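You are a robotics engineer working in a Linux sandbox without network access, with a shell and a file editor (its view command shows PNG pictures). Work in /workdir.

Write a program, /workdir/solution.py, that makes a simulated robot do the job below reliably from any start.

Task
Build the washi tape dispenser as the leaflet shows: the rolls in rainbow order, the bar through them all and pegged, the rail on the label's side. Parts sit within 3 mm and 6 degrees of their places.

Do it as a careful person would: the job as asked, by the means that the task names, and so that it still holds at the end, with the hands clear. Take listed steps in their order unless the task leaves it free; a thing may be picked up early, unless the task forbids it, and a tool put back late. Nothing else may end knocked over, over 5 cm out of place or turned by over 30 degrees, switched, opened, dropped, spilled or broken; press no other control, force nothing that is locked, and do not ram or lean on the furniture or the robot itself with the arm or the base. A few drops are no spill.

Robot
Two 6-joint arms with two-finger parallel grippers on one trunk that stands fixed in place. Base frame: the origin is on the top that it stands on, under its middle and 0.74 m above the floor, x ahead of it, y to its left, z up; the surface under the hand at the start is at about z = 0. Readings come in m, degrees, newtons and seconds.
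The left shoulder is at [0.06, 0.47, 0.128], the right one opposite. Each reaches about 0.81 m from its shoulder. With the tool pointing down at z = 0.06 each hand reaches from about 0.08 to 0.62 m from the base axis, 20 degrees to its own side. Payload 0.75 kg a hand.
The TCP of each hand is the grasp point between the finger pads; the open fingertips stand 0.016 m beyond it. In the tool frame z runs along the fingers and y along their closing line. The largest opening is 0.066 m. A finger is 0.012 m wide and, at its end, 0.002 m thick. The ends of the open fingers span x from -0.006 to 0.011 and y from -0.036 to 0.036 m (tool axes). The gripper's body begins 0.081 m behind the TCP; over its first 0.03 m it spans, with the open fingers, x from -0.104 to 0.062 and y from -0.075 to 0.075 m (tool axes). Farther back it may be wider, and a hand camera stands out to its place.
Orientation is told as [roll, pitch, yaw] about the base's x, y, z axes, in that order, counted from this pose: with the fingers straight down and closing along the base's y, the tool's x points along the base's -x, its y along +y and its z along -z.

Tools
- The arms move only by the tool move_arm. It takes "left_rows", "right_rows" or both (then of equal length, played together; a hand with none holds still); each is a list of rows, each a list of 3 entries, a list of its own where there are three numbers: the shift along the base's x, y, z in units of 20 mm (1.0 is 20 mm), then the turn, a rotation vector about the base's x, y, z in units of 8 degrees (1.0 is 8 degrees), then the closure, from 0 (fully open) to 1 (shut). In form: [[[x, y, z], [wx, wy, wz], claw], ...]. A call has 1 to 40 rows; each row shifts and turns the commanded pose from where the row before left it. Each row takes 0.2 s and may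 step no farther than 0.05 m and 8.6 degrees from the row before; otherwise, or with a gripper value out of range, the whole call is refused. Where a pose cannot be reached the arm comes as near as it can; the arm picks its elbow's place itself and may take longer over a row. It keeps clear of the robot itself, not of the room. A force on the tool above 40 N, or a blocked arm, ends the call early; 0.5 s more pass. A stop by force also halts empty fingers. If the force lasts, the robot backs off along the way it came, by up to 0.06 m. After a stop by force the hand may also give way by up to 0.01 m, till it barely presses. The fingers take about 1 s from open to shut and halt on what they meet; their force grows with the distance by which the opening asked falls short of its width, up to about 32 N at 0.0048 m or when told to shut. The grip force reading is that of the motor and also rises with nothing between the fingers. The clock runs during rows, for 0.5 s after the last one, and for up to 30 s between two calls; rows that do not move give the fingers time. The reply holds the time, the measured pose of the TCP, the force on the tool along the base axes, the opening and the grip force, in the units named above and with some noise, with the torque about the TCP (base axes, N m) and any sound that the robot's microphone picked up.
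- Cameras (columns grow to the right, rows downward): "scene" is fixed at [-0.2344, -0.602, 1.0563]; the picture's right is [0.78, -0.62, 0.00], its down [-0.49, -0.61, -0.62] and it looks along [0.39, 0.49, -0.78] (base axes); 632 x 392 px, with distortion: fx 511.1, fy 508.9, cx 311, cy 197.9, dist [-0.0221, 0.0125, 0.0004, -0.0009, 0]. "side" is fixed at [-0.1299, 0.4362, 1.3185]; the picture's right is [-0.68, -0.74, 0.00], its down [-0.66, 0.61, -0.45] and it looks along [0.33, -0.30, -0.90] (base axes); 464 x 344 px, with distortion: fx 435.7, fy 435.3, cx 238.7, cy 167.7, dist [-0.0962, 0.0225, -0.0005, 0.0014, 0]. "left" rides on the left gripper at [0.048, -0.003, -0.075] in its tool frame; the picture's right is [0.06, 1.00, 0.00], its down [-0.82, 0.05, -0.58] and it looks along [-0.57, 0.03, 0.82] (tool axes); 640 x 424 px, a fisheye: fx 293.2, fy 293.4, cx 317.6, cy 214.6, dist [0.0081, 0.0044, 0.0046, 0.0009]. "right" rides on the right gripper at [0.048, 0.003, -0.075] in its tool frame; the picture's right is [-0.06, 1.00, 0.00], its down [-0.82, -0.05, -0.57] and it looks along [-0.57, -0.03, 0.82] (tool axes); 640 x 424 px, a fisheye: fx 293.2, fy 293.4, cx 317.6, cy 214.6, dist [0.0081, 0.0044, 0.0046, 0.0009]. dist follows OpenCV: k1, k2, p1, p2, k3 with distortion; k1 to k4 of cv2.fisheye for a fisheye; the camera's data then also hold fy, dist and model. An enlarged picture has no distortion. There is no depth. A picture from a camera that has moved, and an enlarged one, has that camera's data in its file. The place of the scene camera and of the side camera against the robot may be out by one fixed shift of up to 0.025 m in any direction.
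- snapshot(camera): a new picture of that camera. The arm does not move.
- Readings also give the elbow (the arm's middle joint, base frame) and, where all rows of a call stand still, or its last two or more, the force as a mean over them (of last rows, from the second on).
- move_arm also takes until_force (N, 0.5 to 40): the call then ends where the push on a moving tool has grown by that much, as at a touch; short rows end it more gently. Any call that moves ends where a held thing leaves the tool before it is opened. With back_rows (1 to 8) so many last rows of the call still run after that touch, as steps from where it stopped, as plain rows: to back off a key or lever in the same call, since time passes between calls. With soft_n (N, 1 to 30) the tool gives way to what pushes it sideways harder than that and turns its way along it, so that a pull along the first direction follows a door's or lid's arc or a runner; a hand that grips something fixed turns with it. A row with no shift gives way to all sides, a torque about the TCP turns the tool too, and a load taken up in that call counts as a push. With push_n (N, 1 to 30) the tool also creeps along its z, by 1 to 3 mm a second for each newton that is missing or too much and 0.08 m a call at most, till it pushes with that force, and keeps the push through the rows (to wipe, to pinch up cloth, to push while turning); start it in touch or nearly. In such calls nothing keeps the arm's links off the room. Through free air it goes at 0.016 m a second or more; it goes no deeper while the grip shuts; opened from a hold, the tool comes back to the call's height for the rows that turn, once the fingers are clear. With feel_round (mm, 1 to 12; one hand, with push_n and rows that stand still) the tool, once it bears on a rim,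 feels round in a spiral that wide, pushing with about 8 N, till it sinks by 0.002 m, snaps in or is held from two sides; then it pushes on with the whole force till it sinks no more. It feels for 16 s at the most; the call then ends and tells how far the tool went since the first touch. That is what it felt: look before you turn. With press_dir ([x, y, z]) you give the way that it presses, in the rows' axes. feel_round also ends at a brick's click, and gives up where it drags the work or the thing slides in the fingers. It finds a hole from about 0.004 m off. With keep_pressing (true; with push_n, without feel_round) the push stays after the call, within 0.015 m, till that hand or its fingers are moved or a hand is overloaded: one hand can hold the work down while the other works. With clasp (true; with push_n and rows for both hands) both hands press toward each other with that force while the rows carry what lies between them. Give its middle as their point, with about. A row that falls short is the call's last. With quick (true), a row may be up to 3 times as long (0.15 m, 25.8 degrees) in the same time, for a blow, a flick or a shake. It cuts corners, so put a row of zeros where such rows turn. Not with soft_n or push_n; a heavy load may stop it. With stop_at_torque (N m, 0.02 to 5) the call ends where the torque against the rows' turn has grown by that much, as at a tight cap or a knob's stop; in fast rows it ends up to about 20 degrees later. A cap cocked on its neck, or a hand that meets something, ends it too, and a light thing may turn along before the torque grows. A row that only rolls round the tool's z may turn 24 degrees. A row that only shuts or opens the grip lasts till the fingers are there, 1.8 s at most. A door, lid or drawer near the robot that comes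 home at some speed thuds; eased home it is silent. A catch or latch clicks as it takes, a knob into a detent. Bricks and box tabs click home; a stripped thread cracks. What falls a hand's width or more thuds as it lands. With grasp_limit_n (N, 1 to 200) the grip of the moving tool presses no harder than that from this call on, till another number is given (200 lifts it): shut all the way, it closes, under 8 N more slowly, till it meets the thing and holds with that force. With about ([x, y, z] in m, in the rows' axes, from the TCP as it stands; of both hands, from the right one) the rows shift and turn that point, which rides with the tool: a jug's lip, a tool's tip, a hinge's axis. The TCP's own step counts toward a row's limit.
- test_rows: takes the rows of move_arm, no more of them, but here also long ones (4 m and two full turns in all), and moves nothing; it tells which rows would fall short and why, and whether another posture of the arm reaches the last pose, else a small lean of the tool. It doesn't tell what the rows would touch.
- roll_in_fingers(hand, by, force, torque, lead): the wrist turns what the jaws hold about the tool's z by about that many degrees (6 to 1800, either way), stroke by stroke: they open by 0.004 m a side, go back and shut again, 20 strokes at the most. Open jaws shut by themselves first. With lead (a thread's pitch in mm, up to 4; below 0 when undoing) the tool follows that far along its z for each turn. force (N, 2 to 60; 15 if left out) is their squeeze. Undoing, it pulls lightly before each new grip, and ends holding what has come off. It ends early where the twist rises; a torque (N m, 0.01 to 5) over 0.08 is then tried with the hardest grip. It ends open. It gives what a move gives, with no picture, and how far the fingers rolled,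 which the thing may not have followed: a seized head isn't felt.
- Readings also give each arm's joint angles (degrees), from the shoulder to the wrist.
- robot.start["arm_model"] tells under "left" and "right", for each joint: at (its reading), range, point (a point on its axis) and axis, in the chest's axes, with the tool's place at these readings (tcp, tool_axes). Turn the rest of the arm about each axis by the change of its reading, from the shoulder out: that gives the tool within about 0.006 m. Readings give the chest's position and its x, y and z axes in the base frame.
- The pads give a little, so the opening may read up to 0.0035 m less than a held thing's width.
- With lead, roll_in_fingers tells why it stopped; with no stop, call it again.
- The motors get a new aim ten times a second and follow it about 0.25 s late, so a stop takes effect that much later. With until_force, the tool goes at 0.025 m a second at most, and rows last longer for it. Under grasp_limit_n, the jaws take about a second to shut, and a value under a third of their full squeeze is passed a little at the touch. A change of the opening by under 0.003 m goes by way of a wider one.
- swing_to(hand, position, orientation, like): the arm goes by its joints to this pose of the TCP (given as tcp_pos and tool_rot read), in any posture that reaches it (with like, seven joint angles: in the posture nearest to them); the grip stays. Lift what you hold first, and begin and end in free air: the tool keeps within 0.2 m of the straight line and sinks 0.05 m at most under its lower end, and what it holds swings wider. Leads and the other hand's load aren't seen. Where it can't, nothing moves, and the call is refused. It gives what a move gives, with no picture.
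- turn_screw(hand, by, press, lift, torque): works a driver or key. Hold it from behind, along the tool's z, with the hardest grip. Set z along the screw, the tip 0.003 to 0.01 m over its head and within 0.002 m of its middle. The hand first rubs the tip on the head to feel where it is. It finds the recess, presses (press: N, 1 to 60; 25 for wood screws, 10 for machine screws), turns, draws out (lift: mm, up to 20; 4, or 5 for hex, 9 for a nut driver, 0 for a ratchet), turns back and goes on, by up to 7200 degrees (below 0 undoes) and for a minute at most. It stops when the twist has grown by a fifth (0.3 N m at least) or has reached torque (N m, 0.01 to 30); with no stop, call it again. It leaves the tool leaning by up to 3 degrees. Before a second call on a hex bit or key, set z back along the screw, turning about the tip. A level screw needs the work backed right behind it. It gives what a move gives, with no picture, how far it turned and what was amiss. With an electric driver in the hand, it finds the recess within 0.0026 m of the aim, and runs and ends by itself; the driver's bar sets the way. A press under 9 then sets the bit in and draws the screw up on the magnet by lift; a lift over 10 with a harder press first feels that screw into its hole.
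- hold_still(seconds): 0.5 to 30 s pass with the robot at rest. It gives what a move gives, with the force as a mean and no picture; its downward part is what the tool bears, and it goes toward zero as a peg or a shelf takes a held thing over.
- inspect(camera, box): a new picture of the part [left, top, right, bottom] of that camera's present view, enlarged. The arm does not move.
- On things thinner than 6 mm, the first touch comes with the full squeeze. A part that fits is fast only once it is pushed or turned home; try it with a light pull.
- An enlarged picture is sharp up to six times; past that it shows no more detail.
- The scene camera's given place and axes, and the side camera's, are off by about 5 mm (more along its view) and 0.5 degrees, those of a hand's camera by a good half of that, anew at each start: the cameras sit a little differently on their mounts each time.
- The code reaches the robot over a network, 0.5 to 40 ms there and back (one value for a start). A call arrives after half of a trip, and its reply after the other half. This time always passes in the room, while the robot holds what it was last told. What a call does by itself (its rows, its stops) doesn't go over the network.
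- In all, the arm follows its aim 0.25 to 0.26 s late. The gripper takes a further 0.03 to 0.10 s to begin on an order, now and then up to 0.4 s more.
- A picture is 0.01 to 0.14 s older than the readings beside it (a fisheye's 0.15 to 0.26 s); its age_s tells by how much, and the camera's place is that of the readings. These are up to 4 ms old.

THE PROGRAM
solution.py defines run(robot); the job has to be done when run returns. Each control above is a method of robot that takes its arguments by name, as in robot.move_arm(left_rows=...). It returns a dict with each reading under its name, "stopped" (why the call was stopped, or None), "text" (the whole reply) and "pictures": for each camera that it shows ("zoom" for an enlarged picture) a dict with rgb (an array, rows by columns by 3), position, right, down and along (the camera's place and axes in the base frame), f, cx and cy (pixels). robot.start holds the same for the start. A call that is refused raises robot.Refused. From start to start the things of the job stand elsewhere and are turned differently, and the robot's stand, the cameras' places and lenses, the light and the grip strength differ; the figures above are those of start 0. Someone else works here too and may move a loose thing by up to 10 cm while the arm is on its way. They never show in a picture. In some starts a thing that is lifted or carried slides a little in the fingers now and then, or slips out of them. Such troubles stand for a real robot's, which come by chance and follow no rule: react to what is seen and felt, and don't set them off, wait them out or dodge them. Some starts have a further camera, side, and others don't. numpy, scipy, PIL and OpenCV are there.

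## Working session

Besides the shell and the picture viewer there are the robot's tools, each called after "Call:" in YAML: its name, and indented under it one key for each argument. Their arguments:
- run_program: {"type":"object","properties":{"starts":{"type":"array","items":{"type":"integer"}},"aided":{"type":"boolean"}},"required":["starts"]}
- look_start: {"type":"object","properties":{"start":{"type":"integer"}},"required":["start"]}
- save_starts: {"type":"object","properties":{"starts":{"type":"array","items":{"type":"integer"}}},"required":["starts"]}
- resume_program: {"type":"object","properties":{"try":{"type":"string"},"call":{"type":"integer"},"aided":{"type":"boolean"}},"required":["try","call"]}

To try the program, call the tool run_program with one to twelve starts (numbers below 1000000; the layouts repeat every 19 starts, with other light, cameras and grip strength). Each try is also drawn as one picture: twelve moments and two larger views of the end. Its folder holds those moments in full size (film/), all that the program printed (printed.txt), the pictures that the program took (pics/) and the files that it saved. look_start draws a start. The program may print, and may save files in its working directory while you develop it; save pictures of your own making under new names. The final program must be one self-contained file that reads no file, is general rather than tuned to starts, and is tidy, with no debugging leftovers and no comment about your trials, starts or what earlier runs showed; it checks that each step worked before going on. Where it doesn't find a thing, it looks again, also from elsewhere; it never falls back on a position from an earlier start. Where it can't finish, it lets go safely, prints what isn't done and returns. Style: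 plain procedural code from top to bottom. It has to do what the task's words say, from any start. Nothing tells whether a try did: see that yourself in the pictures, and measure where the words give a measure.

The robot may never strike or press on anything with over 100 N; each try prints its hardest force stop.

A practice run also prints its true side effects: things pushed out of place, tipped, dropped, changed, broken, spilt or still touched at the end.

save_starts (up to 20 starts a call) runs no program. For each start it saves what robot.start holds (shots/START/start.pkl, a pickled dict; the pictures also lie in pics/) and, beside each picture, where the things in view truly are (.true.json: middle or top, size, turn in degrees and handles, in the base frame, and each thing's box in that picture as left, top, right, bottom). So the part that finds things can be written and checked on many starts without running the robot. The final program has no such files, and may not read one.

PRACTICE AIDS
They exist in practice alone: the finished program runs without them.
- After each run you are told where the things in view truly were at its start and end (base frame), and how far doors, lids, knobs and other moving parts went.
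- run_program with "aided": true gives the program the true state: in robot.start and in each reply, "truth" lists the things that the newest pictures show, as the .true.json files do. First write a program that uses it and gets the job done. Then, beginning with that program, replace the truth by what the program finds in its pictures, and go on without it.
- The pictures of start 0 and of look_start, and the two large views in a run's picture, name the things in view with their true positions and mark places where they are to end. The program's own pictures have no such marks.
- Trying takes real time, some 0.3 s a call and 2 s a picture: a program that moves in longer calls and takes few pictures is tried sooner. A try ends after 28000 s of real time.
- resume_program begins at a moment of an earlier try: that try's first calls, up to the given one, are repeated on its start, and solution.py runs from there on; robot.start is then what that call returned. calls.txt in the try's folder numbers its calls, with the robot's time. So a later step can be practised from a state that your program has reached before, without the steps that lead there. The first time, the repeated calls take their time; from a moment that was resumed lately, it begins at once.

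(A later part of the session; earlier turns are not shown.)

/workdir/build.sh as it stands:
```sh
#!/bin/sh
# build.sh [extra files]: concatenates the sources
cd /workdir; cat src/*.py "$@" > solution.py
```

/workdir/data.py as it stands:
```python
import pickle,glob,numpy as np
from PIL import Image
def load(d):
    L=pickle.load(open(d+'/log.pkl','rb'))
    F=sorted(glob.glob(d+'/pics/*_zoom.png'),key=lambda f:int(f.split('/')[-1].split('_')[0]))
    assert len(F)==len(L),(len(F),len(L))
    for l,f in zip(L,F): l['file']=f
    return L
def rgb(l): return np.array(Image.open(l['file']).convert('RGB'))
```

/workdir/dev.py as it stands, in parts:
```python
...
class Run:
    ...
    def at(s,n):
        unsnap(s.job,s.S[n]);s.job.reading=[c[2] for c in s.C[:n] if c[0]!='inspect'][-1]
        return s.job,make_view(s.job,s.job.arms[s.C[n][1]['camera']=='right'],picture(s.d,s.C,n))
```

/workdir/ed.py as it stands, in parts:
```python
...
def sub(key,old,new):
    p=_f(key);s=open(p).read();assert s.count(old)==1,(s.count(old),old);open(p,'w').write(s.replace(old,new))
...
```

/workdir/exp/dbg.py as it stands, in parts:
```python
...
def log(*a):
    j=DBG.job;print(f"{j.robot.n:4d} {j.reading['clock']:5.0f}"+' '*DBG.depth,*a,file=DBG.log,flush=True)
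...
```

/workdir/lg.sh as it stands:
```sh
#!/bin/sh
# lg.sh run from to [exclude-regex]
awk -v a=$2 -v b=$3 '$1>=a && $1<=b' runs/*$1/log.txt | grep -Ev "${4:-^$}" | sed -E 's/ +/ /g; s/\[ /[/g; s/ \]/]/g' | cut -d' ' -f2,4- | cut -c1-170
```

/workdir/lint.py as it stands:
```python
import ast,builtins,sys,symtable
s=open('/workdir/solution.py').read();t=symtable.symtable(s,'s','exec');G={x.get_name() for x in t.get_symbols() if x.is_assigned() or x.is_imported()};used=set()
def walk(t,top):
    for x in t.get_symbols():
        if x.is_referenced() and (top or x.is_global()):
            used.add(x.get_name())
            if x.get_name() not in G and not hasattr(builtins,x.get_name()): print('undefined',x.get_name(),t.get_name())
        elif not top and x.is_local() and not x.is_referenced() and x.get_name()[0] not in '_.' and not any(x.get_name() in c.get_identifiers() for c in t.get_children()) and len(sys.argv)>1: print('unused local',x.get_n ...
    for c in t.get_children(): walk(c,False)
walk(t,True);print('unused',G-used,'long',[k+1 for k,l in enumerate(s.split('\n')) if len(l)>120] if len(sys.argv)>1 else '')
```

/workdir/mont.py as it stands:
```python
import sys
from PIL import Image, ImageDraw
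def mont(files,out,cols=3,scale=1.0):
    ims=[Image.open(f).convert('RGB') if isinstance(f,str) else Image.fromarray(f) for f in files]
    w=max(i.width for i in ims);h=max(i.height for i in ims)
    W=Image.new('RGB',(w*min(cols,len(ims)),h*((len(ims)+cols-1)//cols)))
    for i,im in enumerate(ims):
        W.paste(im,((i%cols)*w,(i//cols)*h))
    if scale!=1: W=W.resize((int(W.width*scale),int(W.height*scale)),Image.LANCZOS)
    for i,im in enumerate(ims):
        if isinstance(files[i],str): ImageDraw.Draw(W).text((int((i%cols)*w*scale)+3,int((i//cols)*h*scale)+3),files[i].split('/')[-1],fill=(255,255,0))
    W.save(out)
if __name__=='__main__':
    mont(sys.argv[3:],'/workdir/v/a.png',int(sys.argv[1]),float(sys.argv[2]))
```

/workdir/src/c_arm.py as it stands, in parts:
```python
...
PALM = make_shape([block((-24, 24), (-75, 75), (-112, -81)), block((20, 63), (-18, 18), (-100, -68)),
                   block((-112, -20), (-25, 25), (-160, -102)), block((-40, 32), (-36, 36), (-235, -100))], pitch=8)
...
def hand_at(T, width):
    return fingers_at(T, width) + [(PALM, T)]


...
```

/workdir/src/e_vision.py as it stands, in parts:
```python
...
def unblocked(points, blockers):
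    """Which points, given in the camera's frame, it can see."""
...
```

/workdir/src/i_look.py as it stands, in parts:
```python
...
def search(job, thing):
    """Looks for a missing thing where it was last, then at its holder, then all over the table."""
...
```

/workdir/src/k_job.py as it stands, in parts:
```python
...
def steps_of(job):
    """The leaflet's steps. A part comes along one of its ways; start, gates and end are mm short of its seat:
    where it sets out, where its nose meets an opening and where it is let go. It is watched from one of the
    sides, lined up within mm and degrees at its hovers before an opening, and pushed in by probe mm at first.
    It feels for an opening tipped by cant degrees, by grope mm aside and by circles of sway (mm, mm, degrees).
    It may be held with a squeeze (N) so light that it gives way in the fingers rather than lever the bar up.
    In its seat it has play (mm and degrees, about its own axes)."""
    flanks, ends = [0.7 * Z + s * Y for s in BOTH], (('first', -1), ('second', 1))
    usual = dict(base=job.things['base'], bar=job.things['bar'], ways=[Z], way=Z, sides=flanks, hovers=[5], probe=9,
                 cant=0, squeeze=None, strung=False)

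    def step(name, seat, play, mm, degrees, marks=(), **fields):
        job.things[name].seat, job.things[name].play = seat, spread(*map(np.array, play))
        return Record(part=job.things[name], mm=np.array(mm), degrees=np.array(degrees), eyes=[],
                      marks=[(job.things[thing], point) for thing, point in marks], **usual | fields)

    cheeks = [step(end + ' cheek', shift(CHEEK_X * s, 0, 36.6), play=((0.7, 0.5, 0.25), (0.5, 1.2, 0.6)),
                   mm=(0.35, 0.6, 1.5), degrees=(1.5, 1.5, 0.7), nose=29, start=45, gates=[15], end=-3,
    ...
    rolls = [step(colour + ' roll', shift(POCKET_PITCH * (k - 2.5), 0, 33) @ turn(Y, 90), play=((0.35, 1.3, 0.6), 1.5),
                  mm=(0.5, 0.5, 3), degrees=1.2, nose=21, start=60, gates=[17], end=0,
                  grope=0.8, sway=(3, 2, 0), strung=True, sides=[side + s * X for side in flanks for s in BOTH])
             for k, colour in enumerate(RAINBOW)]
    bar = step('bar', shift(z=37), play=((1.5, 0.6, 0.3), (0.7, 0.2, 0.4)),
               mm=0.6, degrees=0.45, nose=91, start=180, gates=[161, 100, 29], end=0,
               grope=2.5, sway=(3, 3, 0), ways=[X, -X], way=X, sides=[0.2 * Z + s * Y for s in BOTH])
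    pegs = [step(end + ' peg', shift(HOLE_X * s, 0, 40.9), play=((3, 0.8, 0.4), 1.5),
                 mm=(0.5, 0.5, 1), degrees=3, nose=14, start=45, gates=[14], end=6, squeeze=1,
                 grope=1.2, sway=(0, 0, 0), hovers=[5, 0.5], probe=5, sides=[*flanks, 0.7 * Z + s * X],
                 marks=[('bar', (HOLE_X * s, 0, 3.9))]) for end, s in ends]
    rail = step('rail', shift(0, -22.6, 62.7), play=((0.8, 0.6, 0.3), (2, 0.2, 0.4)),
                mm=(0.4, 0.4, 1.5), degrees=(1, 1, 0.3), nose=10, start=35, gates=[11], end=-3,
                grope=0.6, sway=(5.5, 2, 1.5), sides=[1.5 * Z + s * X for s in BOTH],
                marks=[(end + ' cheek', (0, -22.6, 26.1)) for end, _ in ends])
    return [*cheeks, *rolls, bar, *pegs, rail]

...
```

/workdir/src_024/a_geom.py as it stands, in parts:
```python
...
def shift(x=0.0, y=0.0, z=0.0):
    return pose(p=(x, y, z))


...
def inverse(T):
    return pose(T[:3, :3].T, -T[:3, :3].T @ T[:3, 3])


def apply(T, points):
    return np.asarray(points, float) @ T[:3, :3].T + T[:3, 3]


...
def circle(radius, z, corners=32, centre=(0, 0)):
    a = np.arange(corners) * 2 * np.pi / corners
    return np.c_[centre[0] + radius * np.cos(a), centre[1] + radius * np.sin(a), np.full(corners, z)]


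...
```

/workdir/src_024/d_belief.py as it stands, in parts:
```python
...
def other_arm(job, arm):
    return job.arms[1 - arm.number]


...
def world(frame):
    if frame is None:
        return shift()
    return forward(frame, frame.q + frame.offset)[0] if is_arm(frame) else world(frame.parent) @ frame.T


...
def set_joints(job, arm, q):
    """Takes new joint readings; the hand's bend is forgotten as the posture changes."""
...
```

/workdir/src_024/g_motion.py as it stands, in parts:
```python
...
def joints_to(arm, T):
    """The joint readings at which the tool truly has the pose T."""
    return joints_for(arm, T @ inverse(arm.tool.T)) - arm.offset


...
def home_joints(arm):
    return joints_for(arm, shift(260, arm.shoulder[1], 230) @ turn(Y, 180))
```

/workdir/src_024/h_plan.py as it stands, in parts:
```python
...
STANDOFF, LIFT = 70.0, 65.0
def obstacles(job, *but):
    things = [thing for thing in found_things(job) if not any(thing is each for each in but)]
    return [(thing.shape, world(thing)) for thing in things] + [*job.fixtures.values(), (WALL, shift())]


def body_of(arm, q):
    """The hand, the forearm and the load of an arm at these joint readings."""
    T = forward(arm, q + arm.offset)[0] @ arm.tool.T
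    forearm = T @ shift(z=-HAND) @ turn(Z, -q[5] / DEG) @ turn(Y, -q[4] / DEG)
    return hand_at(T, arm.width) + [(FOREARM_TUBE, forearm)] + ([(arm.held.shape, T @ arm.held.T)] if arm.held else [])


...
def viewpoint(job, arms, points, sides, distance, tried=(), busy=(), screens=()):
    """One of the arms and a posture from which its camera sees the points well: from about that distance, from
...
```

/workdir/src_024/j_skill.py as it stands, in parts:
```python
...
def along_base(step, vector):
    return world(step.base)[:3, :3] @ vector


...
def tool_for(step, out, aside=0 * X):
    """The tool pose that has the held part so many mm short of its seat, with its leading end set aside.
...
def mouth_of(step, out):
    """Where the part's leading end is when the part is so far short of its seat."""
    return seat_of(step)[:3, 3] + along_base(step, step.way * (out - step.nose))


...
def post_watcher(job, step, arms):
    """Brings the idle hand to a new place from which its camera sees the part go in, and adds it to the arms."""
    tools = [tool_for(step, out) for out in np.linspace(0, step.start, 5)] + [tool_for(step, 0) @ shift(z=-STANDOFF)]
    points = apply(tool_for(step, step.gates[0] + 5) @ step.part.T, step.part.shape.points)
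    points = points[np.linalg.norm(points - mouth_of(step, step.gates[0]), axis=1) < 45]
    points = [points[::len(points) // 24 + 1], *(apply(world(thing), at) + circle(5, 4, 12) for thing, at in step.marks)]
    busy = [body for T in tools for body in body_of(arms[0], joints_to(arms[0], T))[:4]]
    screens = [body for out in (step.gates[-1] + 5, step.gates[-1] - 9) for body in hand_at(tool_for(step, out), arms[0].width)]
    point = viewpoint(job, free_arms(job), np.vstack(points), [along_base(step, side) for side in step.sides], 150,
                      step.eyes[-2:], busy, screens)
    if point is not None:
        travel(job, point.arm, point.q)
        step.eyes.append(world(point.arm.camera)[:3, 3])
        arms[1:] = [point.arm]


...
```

```bash
cd /workdir && cat src/b_parts.py; sed -n 85,92p src/h_plan.py; cat exp/dbg.py
```

```text
# ---------------------------------------------------------------- the things of the job (mm)

RAINBOW = ('red', 'orange', 'yellow', 'green', 'blue', 'violet')
BOTH = (-1, 1)
HALF_TURNS = [turn(axis, 180) for axis in (X, Y, Z)]

POCKET_PITCH, CHEEK_X, HOLE_X = 19.15, 66.2, 79.1
BASE = make_shape(
    [block((-85, 85), (-39.8, 39.8), (7.4, 8))]
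    + [block((-59, 59), (17.6 * s, 39.8 * s), (8, 19)) for s in BOTH]
    + [block((a * s, b * s), (-39.8, 39.8), (8, 23)) for s in BOTH for a, b in ((59, 61.7), (70.7, 85))]
    + [block((61.7 * s, 70.7 * s), (30.6 * t, 39.8 * t), (8, 23)) for s in BOTH for t in BOTH]
    + [np.vstack([block((-1.45, 1.45), (-14, 14), (8, 25.5)), block((-0.4, 0.4), (-14, 14), [29])])
       + X * k * POCKET_PITCH for k in range(-3, 4)])
CHEEK = make_shape(
    [block((-4, 4), (-30, 30), (-28.4, 20.8))] + [block((-4, 4), y, (20.8, 28.9)) for y in ((-30, -25.3), (-20, 30))],
    [(block([4 * s], (-7, 7), (-3.7, 6.4))[[0, 1, 3, 2]], X * s) for s in BOTH], pitch=2)
ROLL = make_shape([turned((21, -7.5), (21, 7.5), corners=48)], [(circle(16, 7.5 * s), Z * s) for s in BOTH])
BAR = make_shape([np.vstack([block((-85.6, 85.6), (-5.9, 5.9), (-3.9, 3.9)), block((-91, 91), (-3.8, 3.8), (-2.1, 2.1))])],
                 [(circle(3.1, 3.9 * t, 16, (HOLE_X * s, 0)), Z * t) for s in BOTH for t in BOTH], pitch=2)
PEG = make_shape([turned((6.4, 0), (6.4, 10.8), (4, 13), corners=24),
                  turned((2.35, 0), (2.35, -10.4), (1.1, -14), corners=24)], pitch=1.5)
RAIL = make_shape([block((-80, 80), (-2, 2), (-5, 10))]
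                  + [block(x, (-2, 2), (-10, -5)) for x in ((-80, -71), (-61.7, 61.7), (71, 80))])
BAR_REST = make_shape([block((-70, 70), (-45, 45), (0, 6))]
                      + [block((40 * s, 50 * s), y, (6, 13.8)) for s in BOTH for y in ((-40, -12), (15.7, 23.5), (28.5, 36.5))])
PARTS_HOLDER = make_shape([block((-105, 105), (-35, 35), (0, 6))]
                          + [block(x, (-35, 35), (6, 22)) for x in ((-105, -80), (-70, -25), (-15, 105))])
ROLL_HOLDER = make_shape([block((-150, 150), (-30, 30), (0, 7))]
                         + [block((-150, 150), (15 * s, 30 * s), (7, 14)) for s in BOTH], pitch=5)
LEAFLET = make_shape([np.vstack([block((-210, 210), (-96, 96), [0]), block((-210, 210), [0], [265])])], pitch=10)
WALL = make_shape([block((690, 800), (-900, 900), (0, 900))], pitch=900)

# Each material's colour as ln(R/G), ln(B/G) and ln(G), less the table's: the means, then the deviations.
MATERIALS = {
    'table': ((0, 0, -0.15), (0.04, 0.045, 0.4)),
    'black': ((0.13, 0.15, -1.5), (0.07, 0.08, 0.5)),
    'white': ((0.17, 0.13, 0.3), (0.06, 0.06, 0.35)),
    'dark wood': ((0.44, -0.08, -0.98), (0.13, 0.12, 0.42)),
    'light wood': ((0.32, -0.18, 0.05), (0.07, 0.08, 0.4)),
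    'brass': ((0.37, -0.65, -0.15), (0.12, 0.3, 0.5)),
    'red': ((0.94, 0.01, -0.6), (0.18, 0.1, 0.45)),
    'orange': ((0.6, -0.54, -0.15), (0.11, 0.19, 0.42)),
    'yellow': ((0.3, -0.66, 0.13), (0.06, 0.2, 0.42)),
    'green': ((-0.23, -0.32, -0.08), (0.12, 0.11, 0.45)),
    'blue': ((-0.19, 0.52, -0.3), (0.17, 0.15, 0.45)),
    'violet': ((0.44, 0.6, -0.52), (0.1, 0.17, 0.45)),
}


def make_kind(shape, material, rests, grips=(), same=(), twins=(), yaws=180, top_only=False, home=None):
    """rests: how it may lie, as (pose, doubt in height, doubt in tilt); same, twins: turns that leave it quite
    or nearly alike; yaws: the turn about the vertical after which it looks alike; home: its holder."""
    grips = [grip for grip in grips if clearance(fingers_at(grip.T, grip.width + 3), [(shape, shift())], 1) > 0.8]
    return Record(shape=shape, material=material, rests=rests, grips=grips, same=[shift(), *same], twins=[*twins],
                  yaws=yaws, top_only=top_only, home=home, is_part=len(rests) > 1, is_round=len(same) > 4,
                  rough=spread(0.1, 0.1) if grips else spread(1.5, 0.7))


def grips_round(axis, point, width, short, cost=0.0, spins=(0,)):
    """Tool poses that close along an axis through a point, from all sides; the pads stay short of the point."""
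    across = pose(np.c_[np.roll(axis, -1), axis, np.roll(axis, 1)], point)
    return [Record(T=turn(Z, spin) @ across @ turn(Y, side) @ turn(Z, flip) @ shift(z=-short) @ inverse(PADS),
                   width=width, cost=cost) for spin in spins for side in range(0, 360, 15) for flip in (0, 180)]


def kinds_of_things():
    over, flat, spins = turn(Y, 90), [(shift(), 0.1, 0.1)], range(0, 180, 15)
    all_round = [turn(Z, a) for a in range(0, 360, 15)]
    kinds = {'base': make_kind(BASE, 'dark wood', flat, grips_round(X, (0, 0, 23), 41.2, 0))}
    roll = make_kind(
        ROLL, None, [(shift(z=29) @ over, 1, 1.5), (shift(z=21), 3, 3)]
        + [(shift(z=26) @ turn(Y, 35 * s), 4, 20) for s in BOTH],
        grips_round(Y, (0, 0, 0), 42, 0, 0, spins) + grips_round(Y, (0, 0, 0), 42, 3.5, 3, spins)
        + grips_round(Z, (0, 0, 0), 15, 19.5, 3),
        same=all_round[1:] + [T @ HALF_TURNS[0] for T in all_round], home='roll holder')
    kinds |= {colour + ' roll': Record(**vars(roll) | {'material': colour}) for colour in RAINBOW}
    kinds['roll holder'] = make_kind(ROLL_HOLDER, 'light wood', flat, top_only=True)
    kinds['bar'] = make_kind(
        BAR, 'light wood', [(T, 0.3, 0.3) for T in (shift(z=18), shift(z=4), shift(z=6) @ turn(X, 90))],
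        [grip for x in (-83, -30, 30, 83) for grip in grips_round(Y, (x, 0, 0), 12, 0)]
        + grips_round(Y, (0, 0, 0), 12, 3) + grips_round(Z, (0, 0, 0), 8, 2, 1), same=HALF_TURNS, home='bar rest')
    for grip in kinds['bar'].grips:
        camera_looks_away = grip.T[0, 0] * grip.T[0, 3] < -40
        grip.cost += 4 * camera_looks_away
    kinds['first cheek'] = kinds['second cheek'] = make_kind(
        CHEEK, 'light wood', [(shift(z=35), 1, 1), (shift(z=4) @ over, 0.3, 0.5)]
        + [(shift(z=22) @ turn(Y, 55 * s), 8, 15) for s in BOTH],
        grips_round(X, (0, 0, 0), 8, 18) + grips_round(Y, (0, 0, 0), 60, 3, 4) + grips_round(Z, (0, 0, 0), 58, 3, 3),
        twins=[turn(X, a) @ turn(Z, b) for a in (0, 90, 180, 270) for b in (0, 180)][1:], home='parts holder')
    kinds['parts holder'] = make_kind(PARTS_HOLDER, 'dark wood', flat, twins=HALF_TURNS[2:])
    kinds['bar rest'] = make_kind(BAR_REST, 'dark wood', flat, twins=HALF_TURNS[2:])
    kinds['rail'] = make_kind(
        RAIL, 'white', [(shift(z=16), 0.3, 1), (shift(z=2) @ turn(X, 90), 0.2, 0.2)],
        [grip for x in (-27, 0, 27)
         for grip in grips_round(Y, (x, 0, 0), 4, 1, abs(x) / 15) + grips_round(Z, (x, 0, 0), 20, 4.7, 3)],
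        same=HALF_TURNS[2:], twins=HALF_TURNS[:1], top_only=True, home='bar rest')
    kinds['first peg'] = kinds['second peg'] = make_kind(
        PEG, 'brass', [(T, 0.5, 3) for T in (shift(z=6.5) @ over, shift(z=13) @ turn(Y, 180), shift(z=14))],
        grips_round(Y, (0, 0, 6.5), 13, 3.5, 0, spins) + grips_round(Y, (0, 0, -9), 5, 2.5, 1, spins)
        + grips_round(Z, (0, 0, -0.5), 27, 3.5, 4),
        same=all_round[1:], yaws=360)
    return kinds
    return [np.unravel_index(k, costs.shape) for k in order if np.isfinite(costs.flat[k])]


VIEWPOINTS = np.array([turn(Z, bearing) @ turn(Y, 90 + slope) @ shift(z=-distance) @ turn(Z, roll) @ turn(X, -22)
                       for distance in (150, 190, 240, 300, 380, 470) for bearing in range(0, 360, 20)
                       for slope in (25, 38, 52, 68) for roll in range(0, 360, 45)])




import traceback
np.set_printoptions(precision=1,suppress=True,linewidth=220)
DBG=Record(job=None,log=None,states=None,depth=0,quiet=0)
def log(*a):
    j=DBG.job;print(f"{j.robot.n:4d} {j.reading['clock']:5.0f}"+' '*DBG.depth,*a,file=DBG.log,flush=True)
def s6(v): return np.r_[v[:3],v[3:]/DEG]
def snap(job):
    ix={id(f):k for k,f in enumerate(job.frames)}
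    return np.float32(job.cov),[{k:(ix.get(id(v)) if k in('parent','held') else v) for k,v in vars(f).items() if k in('T','parent','held','q','offset','width','table','found','known','astray','seated','drag','grip','claw')} for f in job.frames],job.fixtures.get('leaflet',(0,None))[1]
def hook(name,before=None,after=None):
    f=globals()[name]
    def g(*a,**k):
        if before: log(name,before(*a,**k))
        DBG.depth+=1;t=time.process_time()
        try: r=f(*a,**k)
        except Setback as e:
            if not hasattr(e,'told'): e.told=1;log('SETBACK',e)
            raise
        finally: DBG.depth-=1
        m=after(r,*a,**k) if after else None
        t=time.process_time()-t
        if m is not None: log(name,'->',m,'[%.0fs]'%t if t>3 else '')
        return r
    globals()[name]=g
def _job(r,robot):
    DBG.job=r;DBG.log=open('log.txt','w');DBG.states=open('states.pkl','wb')
def _view(v,job,arm,*a,**k):
    v.n=job.robot.n;pickle.dump((v.n,snap(job)),DBG.states);DBG.states.flush()
_tracks=tracks
def tracks(job,views,thing):
    fits=[];o=[]
    for v in views:
        recall(job,v);A=relative(job,thing,v.arm.camera)[0];f=_tracks(job,[v],thing);fits+=f
        o.append(f'{v.arm.side[0]}{v.n}:'+('s%.2f c%.2f L%.0f d%.1f/%.1f'%(f[0].support,f[0].colour,f[0].length,*gap(A,f[0].T)) if f else '-'))
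    if len(views)<5 and DBG.quiet<2 and not (DBG.quiet and thing.name!='base' and all(map(is_good,fits))): log('see',thing.name,*o)
    return fits
_follow_base=follow_base
def follow_base(*a):
    DBG.quiet=1
    try: _follow_base(*a)
    finally: DBG.quiet=0
hook('wiggle',lambda j,s,*a:'%.1f'%short_of(s),lambda r,j,s,*a:'%.1f'%short_of(s))
def gtxt(g): return f'pad{apply(g.T,PADS[:3,3])} z{g.T[:3,2]} y{g.T[:3,1]}'
def err(arm,goal,point):
    T=world(arm.tool);return np.r_[apply(T@inverse(goal),point)-point,rotvec(T[:3,:3]@goal[:3,:3].T)/DEG]
hook('make_job',after=_job);hook('take_view',after=_view)
hook('mount',lambda job,s:s.part.name,lambda r,job,s:f'DONE {s.part.name}')
_mount=mount
def mount(job,s):
    if not s.part.seated: _mount(job,s)
hook('find',after=lambda r,job,v,t:f'{t.name} {world(t)[:3,3]} z{world(t)[:3,2]}' if r else f'{t.name} NO')
hook('choose_twin',after=lambda r,job,v,t:None if r else f'{t.name} UNSURE')
hook('take_hold',lambda job,a,t,g:f'{a.side} {t.name} {gtxt(g)} q{joints_to(a,world(t)@g.T)/DEG}',lambda r,job,a,t,g:f'width {a.width:.1f}')
hook('check_hold',after=lambda r,job,a:f'w{a.width:.1f} off{s6(step_of(inverse(PADS)@a.held.T@a.grip.T@PADS))}')
hook('settle',after=lambda r,job,a,g,p,*x,**k:f'{err(a,g,p)}' if r else None)
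hook('slide',after=lambda r,job,a,g,*x,**k:f'{err(a,g,g[:3,3])}')
hook('watch',after=lambda r,job,s,*a:f'{s6(off_seat(s))}'+('' if all(r) else f' {r}'))
hook('fit_in',lambda job,s,a:f'{a.side} {gtxt(present_grip(a))} q{joints_to(a,tool_for(s,0))/DEG}')
hook('grip_values',after=lambda r,*a:r.min(2).ravel());hook('first_grip',after=lambda r,*a:'');hook('search',lambda j,t:t.name)
hook('put_down',lambda j,a:a.side);hook('base_shift',after=lambda r,*a:r and f'{s6(step_of(inverse(r[2][0])@r[2][-1]))}');hook('pass_gate',lambda j,s,a,g:g)
hook('post_watcher',after=lambda r,job,s,a:apply(inverse(world(s.base)),s.eyes[-1])-s.part.seat[:3,3] if len(a)>1 else 'NONE');hook('gives_way',after=lambda r,job,s,a,gate,out,aside:f'{r} {out} {short_of(s):.1f} {aside}');hook('look_over',lambda *a:'',lambda r,job,S:'\n'+'\n'.join(f'{DBG.job.robot.n} 0 {s.part.name} {s.part.seated} {s6(off_seat(s))}' for s in S))
_run=run
def run(robot):
    try: _run(Recorder(robot))
    except Exception: print(traceback.format_exc()[-700:])
hook('gauge_depth',after=lambda r,j,s:s6(off_seat(s)));hook('centre_bar',lambda j,P:[round((p.part.T-p.part.seat)[0,3],1) for p in P],lambda r,j,P:[round((p.part.T-p.part.seat)[0,3],1) for p in P])
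_lose=lose;_restore=restore_belief;_gauge=gauge_depth;_put=put_frame
def put_frame(job,f,*a):
    if getattr(DBG,'g',0): DBG.quiet=2
    _put(job,f,*a)
def gauge_depth(*a):
    DBG.g=1
    try: _gauge(*a)
    finally: DBG.g=DBG.quiet=0
```

```bash
cd /workdir && cat > t_pw.py <<'E'
from dev import *
import re
for d in sorted(glob.glob('runs/%s_*'%sys.argv[1]))[int(sys.argv[2])::2]:
    R=Run(d.split('/')[-1]);cur=None;done=set()
    for l in open(d+'/log.txt'):
        m=re.search(r'mount (\w+ ?\w*)$',l.strip())
        if m: cur=m.group(1)
        if 'post_watcher' in l and cur and 'peg' in cur and cur not in done:
            done.add(cur);n=int(l.split()[0]);n=min(k for k in R.S if k>=n);job,v=R.at(n)
            step=next(s for s in R.steps if s.part.name==cur);arm=next(a for a in job.arms if a.held);o=other_arm(job,arm);set_joints(job,o,home_joints(o))
            tools = [tool_for(step, out) for out in np.linspace(0, step.start, 5)] + [tool_for(step, 0) @ shift(z=-STANDOFF)]
            P = apply(tool_for(step, step.gates[0] + 5) @ step.part.T, step.part.shape.points);D=np.linalg.norm(P - mouth_of(step, step.gates[0]), axis=1)
            busy = [body for T in tools for body in body_of(arm, joints_to(arm, T))[:4]]
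            screens = [body for out in (step.gates[-1] + 5, step.gates[-1] - 9) for body in hand_at(tool_for(step, out), arm.width)]
            out=[]
            for focus in (45,14):
                pts=P[D<focus];mk=[apply(world(thing), at) + circle(5, 4, 12) for thing, at in step.marks]
                pt=viewpoint(job,[o],np.vstack([pts[::len(pts)//24+1],*mk]),[along_base(step,s) for s in step.sides],150,[],busy,screens)
                if pt is None: out.append('none');continue
                q0=o.q;set_joints(job,o,pt.q);C=world(o.camera);set_joints(job,o,q0);back=inverse(C)
                hid=[(shape, back @ T, 4 if shape is PALM else -0.5) for shape, T in obstacles(job,step.part)+screens]
                out.append('%s tip%.1f mark%.1f'%((apply(inverse(world(step.base)),C[:3,3])-step.part.seat[:3,3]).round(),unblocked(apply(back,P[D<10]),hid).mean(),unblocked(apply(back,mk[0]),hid).mean()))
            print(d[-2:],cur[:3],' | '.join(out),flush=True)
E
(./py t_pw.py 024 0 > /tmp/a0 2>&1 & ./py t_pw.py 024 1 > /tmp/a1 2>&1; wait); cat /tmp/a0 /tmp/a1 | cut -c1-150
```

```text
57 fir [ 50. 212. 116.] tip0.4 mark0.6 | [-26. 216. 110.] tip0.3 mark0.8
57 sec [-57. -43. 189.] tip1.0 mark0.7 | [-58. -43. 183.] tip1.0 mark0.7
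59 fir [  49. -107.  163.] tip0.4 mark0.6 | [ 50. -52. 183.] tip0.9 mark0.7
59 sec [-123.  -84.  202.] tip0.1 mark0.1 | [-123.  -84.  196.] tip0.1 mark0.0
61 fir [  42. -167.   93.] tip0.4 mark0.4 | [-119. -245.  133.] tip0.6 mark0.9
61 sec [ -64. -133.  202.] tip0.2 mark0.4 | [ -23. -217.  108.] tip0.4 mark0.8
63 fir [  45. -107.  164.] tip1.0 mark0.7 | [  45. -107.  157.] tip1.0 mark0.8
63 sec [-41. -55. 190.] tip0.9 mark0.7 | [-42. -56. 184.] tip0.9 mark0.8
67 fir [  96. -112.  202.] tip0.8 mark0.2 | [  96. -113.  196.] tip0.7 mark0.2
67 sec [  2. 218. 114.] tip0.4 mark0.9 | [  1. 218. 108.] tip0.4 mark1.0
73 fir [102. -60. 163.] tip0.2 mark0.2 | [ 78. -46. 229.] tip1.0 mark0.2
73 sec [ -94. -113.  203.] tip0.3 mark0.2 | [  -1. -218.  108.] tip0.2 mark0.8
58 fir [ 80. -87. 163.] tip0.4 mark0.2 | [ 71.  92. 158.] tip0.4 mark0.2
58 sec [-45.  51. 190.] tip1.0 mark0.8 | [-46.  51. 184.] tip1.0 mark0.8
60 fir [ 52. 139. 203.] tip0.4 mark0.6 | [ 51. 138. 197.] tip0.3 mark0.6
60 sec [-46. -54. 190.] tip0.9 mark0.8 | [-46. -55. 183.] tip0.9 mark0.7
62 fir [ 27. 171.  93.] tip0.2 mark0.7 | [ 26. 171.  87.] tip0.3 mark0.8
62 sec [-88. -76. 164.] tip0.2 mark0.2 | [ -34. -215.  110.] tip0.4 mark0.6
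66 fir [-308. -151.  174.] tip1.0 mark1.0 | [-309. -152.  168.] tip1.0 mark1.0
66 sec [-122. -272.  248.] tip0.6 mark0.2 | [-122. -272.  242.] tip0.5 mark0.2
69 fir [ 19. 172.  93.] tip0.5 mark0.8 | [ 18. 172.  87.] tip0.5 mark0.9
69 sec [219.  97. 197.] tip0.9 mark0.8 | [ 25. 217. 108.] tip0.4 mark0.9
74 fir [-257.  -89.  139.] tip1.0 mark1.0 | [-258.  -89.  133.] tip1.0 mark1.0
74 sec [-91. -73. 163.] tip0.3 mark0.2 | [ -33. -169.   88.] tip0.3 mark0.6
```

```bash
cd /workdir && cat > /tmp/e.py <<'E'
import sys;sys.path.insert(0,'/workdir')
from ed import *
sub('j_','axis=1) < 45]','axis=1) < step.focus]')
sub('k_','cant=0, squeeze=None, strung=False)','focus=45, cant=0, squeeze=None, strung=False)')
sub('k_','gates=[14], end=6, squeeze=1,','gates=[14], end=6, squeeze=1, focus=14,')
sub('k_','''is let go. It is watched from one of the
    sides, lined up within mm and degrees at its hovers before an opening, and pushed in by probe mm at first.''','''is let go. What lies within focus mm of the
    opening is watched from one of the sides. The part is lined up within mm and degrees at its hovers before
    an opening, and pushed in by probe mm at first.''')
E
python3 /tmp/e.py; sed -n 1,25p ed.py; grep -n "mount rail" runs/*024_start{60,69,74}/log.txt | head -6
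```

```text
import re,glob
def _f(key):
    return glob.glob(f'/workdir/src/{key}*.py')[0]
def sub(key,old,new):
    p=_f(key);s=open(p).read();assert s.count(old)==1,(s.count(old),old);open(p,'w').write(s.replace(old,new))
def put(text,key=None,after=None):
    """replaces (or adds) each top-level def in text"""
    for part in re.split(r'\n\n\n(?=def )',text.strip('\n')):
        name=re.match(r'def (\w+)',part).group(1)
        for p in sorted(glob.glob('/workdir/src/*.py')):
            s=open(p).read();m=re.search(r'^def %s\(.*?(?=\n\n\n|\n*\Z)'%name,s,re.S|re.M)
            if m: open(p,'w').write(s[:m.start()]+part+s[m.end():]);break
        else:
            for p in sorted(glob.glob('/workdir/src/*.py')) if after else []:
                s=open(p).read();m=re.search(r'^def %s\(.*?(?=\n\n\n|\n*\Z)'%after,s,re.S|re.M)
                if m: open(p,'w').write(s[:m.end()]+'\n\n\n'+part+s[m.end():]);break
            else: open(_f(key),'a').write('\n\n'+part+'\n')
        after=name
def drop(*names):
    for name in names:
        for p in sorted(glob.glob('/workdir/src/*.py')):
            s=open(p).read();m=re.search(r'\n\n\ndef %s\(.*?(?=\n\n\n|\n*\Z)'%name,s,re.S)
            if m: open(p,'w').write(s[:m.start()]+s[m.end():]);break
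        else: assert 0,name
def show(*names):
runs/024_start60/log.txt:891: 798  1059 mount rail
runs/024_start69/log.txt:901: 832  1160 mount rail
runs/024_start74/log.txt:856: 800  1043 mount rail
```

```bash
cd /workdir && ./lg.sh 024_start60 800 1100 'see (base|.* roll|bar|.* peg)|slide' | cut -c1-130 | head -120
```

```text
801 see rail r801:s0.94 c0.99 L224 d0.8/0.2
804 see rail r804:s0.94 c0.97 L318 d1.3/0.2
804 grip_values -> [0.4 0.4 6.2 6.2 10.2 10.2] 
804 first_grip -> 
805 take_hold right rail pad[0. 0. 1.] z[0. 0. -1.] y[0. -1. 0.] q[21.7 22.8 104.9 -2.4 52.4 -88.7]
808 see rail r808:s0.94 c0.99 L265 d1.1/0.2
811 see rail r811:s0.93 c0.97 L224 d0.5/0.2
813 settle -> [-0.8 -0.5 -0.2 -0.1 0.3 0.4] 
814 take_hold -> width 2.7 
817 see rail r817:s0.92 c0.76 L162 d0.6/6.5
817 check_hold -> w2.7 off[-0.3 -0. -0.3 -0. 6.5 0.2] 
817 fit_in right pad[-0.2 0. 0.7] z[0.1 0. -1.] y[-0. 1. -0.] q[79.6 32.6 79.7 2.7 72. -133.2]
819 post_watcher -> [-191.7 -106.9 110.] 
822 see rail r821:s0.88 c0.77 L193 d3.1/3.8
822 see rail l822:s0.85 c0.74 L118 d2.4/2.9
822 watch -> [4.5 -0.4 61.1 0.3 -6.7 0.] 
823 pass_gate 11
827 see rail r826:s0.89 c0.79 L193 d0.3/1.2
827 see rail l827:s0.82 c0.78 L116 d1.1/1.4
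827 watch -> [-1.4 -0.2 16.2 0.2 -0.1 -0.2] 
833 settle -> [-0.1 -0.4 0.5 -0.6 -0.2 -0.1] 
836 see rail r835:s0.90 c0.81 L192 d0.3/1.0
836 see rail l836:s0.82 c0.76 L114 d0.6/1.2
836 watch -> [0.3 0.4 16.4 0.6 -0.2 -0.] 
838 settle -> [-0.1 -0.3 0.8 -0.6 -0.1 -0.] 
839 wiggle 13.7
840 wiggle -> 5.7 
843 see rail r842:s0.89 c0.79 L189 d0.2/2.7
843 see rail l843:s0.82 c0.75 L113 d0.7/1.0
843 watch -> [0.2 1.3 5.2 -0.6 2.6 -0.3] 
843 wiggle 8.8
844 wiggle -> 3.9 
847 see rail r846:s0.87 c0.81 L186 d0.1/2.5
847 see rail l847:s0.78 c0.75 L112 d0.8/0.7
847 watch -> [-1.8 -1.5 3.3 -0.1 2.2 0.2] 
847 gives_way -> True 2 6.3 [0. 0. 0.] 
848 wiggle 3.9
849 wiggle -> 3.9 
852 see rail r851:s0.88 c0.76 L183 d0.1/2.0
852 see rail l852:s0.79 c0.76 L114 d0.7/0.6
852 watch -> [-0.7 -0.8 2.9 -0.6 2. -0.1] 
852 wiggle 5.8
853 wiggle -> 4.0 
856 see rail r855:s0.85 c0.78 L181 d0.1/1.8
856 see rail l856:s0.80 c0.76 L115 d0.3/0.4
856 watch -> [-1.7 -1.1 3.1 -0.6 2. -0.] 
856 gives_way -> False -3 5.9 [0. 0. 0.] 
858 post_watcher -> [-73.7 -200.8 108.6] 
861 see rail r860:s0.86 c0.75 L180 d0.3/0.5
861 see rail l861:s0.84 c0.92 L243 d1.4/0.5
861 watch -> [-2.1 -0.6 16.7 -0. 0.5 0.2] 
864 settle -> [0.4 -0.3 -0.7 -0.4 0.3 0.1] 
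867 see rail r866:s0.86 c0.75 L182 d0.3/0.2
867 see rail l867:s0.81 c0.91 L250 d1.2/0.5
867 watch -> [-0.4 0.5 15.2 0.5 -0.4 0.] 
868 settle -> [-0.1 0.1 -0.5 -0.6 0.3 -0.1] 
872 see rail r871:s0.87 c0.77 L182 d0.3/0.2
872 see rail l872:s0.87 c0.93 L244 d0.5/0.3
872 watch -> [-1.2 -0.9 4.4 0.2 0.3 -0.2] 
872 gives_way -> True 2 4.8 [0. 0. 0.] 
873 wiggle 2.8
874 wiggle -> 2.9 
877 see rail r876:s0.83 c0.77 L179 d0.1/1.5
877 see rail l877:s0.83 c0.90 L249 d0.6/0.4
877 watch -> [-0.6 -0.7 2.3 -0.9 2. -0.2] 
877 wiggle 5.1
878 wiggle -> 3.4 
881 see rail r880:s0.83 c0.77 L176 d0.1/1.2
881 see rail l881:s0.83 c0.92 L243 d0.4/0.5
881 watch -> [-1.2 -1.2 2.4 -0.7 2. -0.3] 
881 gives_way -> False -3 5.3 [0. 0. 0.] 
885 see rail r884:s0.84 c0.80 L174 d0.3/0.2
885 see rail l885:s0.84 c0.90 L243 d1.3/0.4
885 watch -> [-0.6 -1.3 15.7 -0.2 0.4 0.3] 
887 settle -> [-0.4 0.2 0.2 0.1 0. -0.3] 
890 see rail r889:s0.86 c0.76 L175 d0.3/0.5
890 see rail l890:s0.84 c0.91 L243 d1.0/0.7
890 watch -> [0.4 -0.5 16. -0.1 0.2 -0.2] 
891 wiggle 8.0
892 wiggle -> 2.7 
895 see rail r894:s0.87 c0.77 L180 d0.4/2.3
895 see rail l895:s0.87 c0.94 L245 d0.5/0.4
895 watch -> [0.3 -0.4 2.8 -0.1 -2.4 -0.1] 
895 gives_way -> True 2 6.2 [0. -0.6 0.] 
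899 see rail r898:s0.84 c0.76 L179 d0.2/0.2
899 see rail l899:s0.85 c0.94 L245 d0.8/0.5
899 watch -> [-0.8 -0.7 -0.2 -0.5 0.1 -0.4] 
899 gives_way -> True -3 -0.0 [0. -0.6 0.] 
904 see rail r903:s0.92 c0.99 L257 d0.1/0.0
904 see rail l904:s0.88 c0.92 L305 d0.0/0.1
904 watch -> [-0.4 0.5 -0.3 -0. -0.1 -0.3] 
904 mount -> DONE rail [16s]
904 look_over 
910 see first cheek l907:s0.92 c0.77 L87 d0.3/0.2 r910:s0.88 c0.81 L101 d0.5/0.3
910 see second cheek l907:s0.85 c0.47 L121 d0.5/0.4 r910:s0.86 c0.74 L82 d0.9/0.4
910 see rail l907:s0.92 c0.86 L274 d0.2/0.1 r910:s0.94 c0.99 L319 d0.6/0.6
910 look_over -> 
0 cheek True [0.2 -0.1 -0. 0.7 -0. -0.2]
0 cheek True [0.3 -0.3 -0.1 0.7 0.2 -0.4]
0 roll True [-0.2 -1. 0.3 -0.4 -0.6 0.]
0 roll True [0.1 -1. -0.6 0.2 0. 0.]
0 roll True [0.2 -0.5 -0.4 0.3 -0.2 0.]
0 roll True [-0.1 -1.1 -0. 0.1 -0.7 -0.]
0 roll True [-0.2 0.3 0.3 0.4 -0.1 -0.]
0 roll True [0. -1.5 0.4 0.2 -0.5 0.]
0 True [-2.6 -0.1 0.1 0.6 -0.1 -0.2]
0 peg True [-0.2 -0.3 -0.2 0.1 -0.3 0.]
0 peg True [1.2 -0.3 -0.2 -0.1 -0.2 0.]
0 True [-0.9 0.2 0.1 -0.5 -0.1 -0.1] [5s]
910 centre_bar [np.float64(-2.8), np.float64(-1.4)]
910 first_grip -> 
911 take_hold left first peg pad[-1.7 0.5 9.5] z[0.5 -0.1 -0.9] y[-0.3 -1. 0.] q[-62.2 53.4 52.3 -26. 83.1 -72.3]
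914 see roll holder l914:s0.92 c0.82 L273 d1.9/0.2
914 see first cheek l914:s0.83 c0.48 L112 d0.4/0.6
914 see rail l914:s0.77 c0.87 L91 d0.6/0.5
919 settle -> [-0.6 -0.1 0.2 -0.2 0.5 0.] 
920 take_hold -> width 11.6 
923 settle -> [-0.2 0.4 0.2 0.2 0.1 -0.4] 
925 mount first peg
931 mount -> DONE first peg [4s]
```

```bash
cd /workdir && ./build.sh && ./py lint.py; awk 'length>120{print FILENAME": "FNR": "$0}' src/*.py; grep -n "wrap\|FINGERTIP" src/*.py; grep -ln "wrap(" *.py | head -20
```

```text
unused {'run', 'FINGERTIP', 'wrap'} long 
src/b_parts.py: 21: BAR = make_shape([np.vstack([block((-85.6, 85.6), (-5.9, 5.9), (-3.9, 3.9)), block((-91, 91), (-3.8, 3.8), (-2.1, 2.1))])],
src/b_parts.py: 28:                       + [block((40 * s, 50 * s), y, (6, 13.8)) for s in BOTH for y in ((-40, -12), (15.7, 23.5), (28.5, 36.5))])
src/e_vision.py: 54:     return (points[..., 2] > 10) & np.all((pixels > border) & (pixels < np.array(view.rgb.shape[1::-1]) - 1 - border), -1)
src/f_find.py: 180:     window = cv2.getRectSubPix(flat, tuple((box[2:] + 2 * extra).tolist()), tuple((box[:2] + (box[2:] - 1) / 2).tolist()))
src/g_motion.py: 24:     take_reading(job, job.robot.swing_to(hand=arm.side, position=(T[:3, 3] / 1000).tolist(), orientation=angles.tolist(),
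src/h_plan.py: 110:             seen = unblocked(apply(back, points), [(shape, back @ T, 4 if shape is PALM else -0.5) for shape, T in hiding])
src/j_skill.py: 175:     return along < leeway and np.linalg.norm(off[:3]) < 2.8 and np.linalg.norm(off[3:]) < 5.5 * DEG and short_of(step) < 3.2
src/j_skill.py: 245:     points = [points[::len(points) // 24 + 1], *(apply(world(thing), at) + circle(5, 4, 12) for thing, at in step.marks)]
src/j_skill.py: 247:     screens = [body for out in (step.gates[-1] + 5, step.gates[-1] - 9) for body in hand_at(tool_for(step, out), arms[0].width)]
src/j_skill.py: 257:     """Watches the held part; if it doesn't show, or if being choosy it doesn't to the idle hand, looks from elsewhere."""
src/a_geom.py:21:def wrap(angle):
src/c_arm.py:9:OPENING, FINGERTIP = 66.0, 16.0
src/c_arm.py:12:FINGERS = {s: make_shape([np.vstack([block((-1.4, 8.6), (0, 1.55 * s), [FINGERTIP]),
solution.py
t_lab.py
t_plan.py
```

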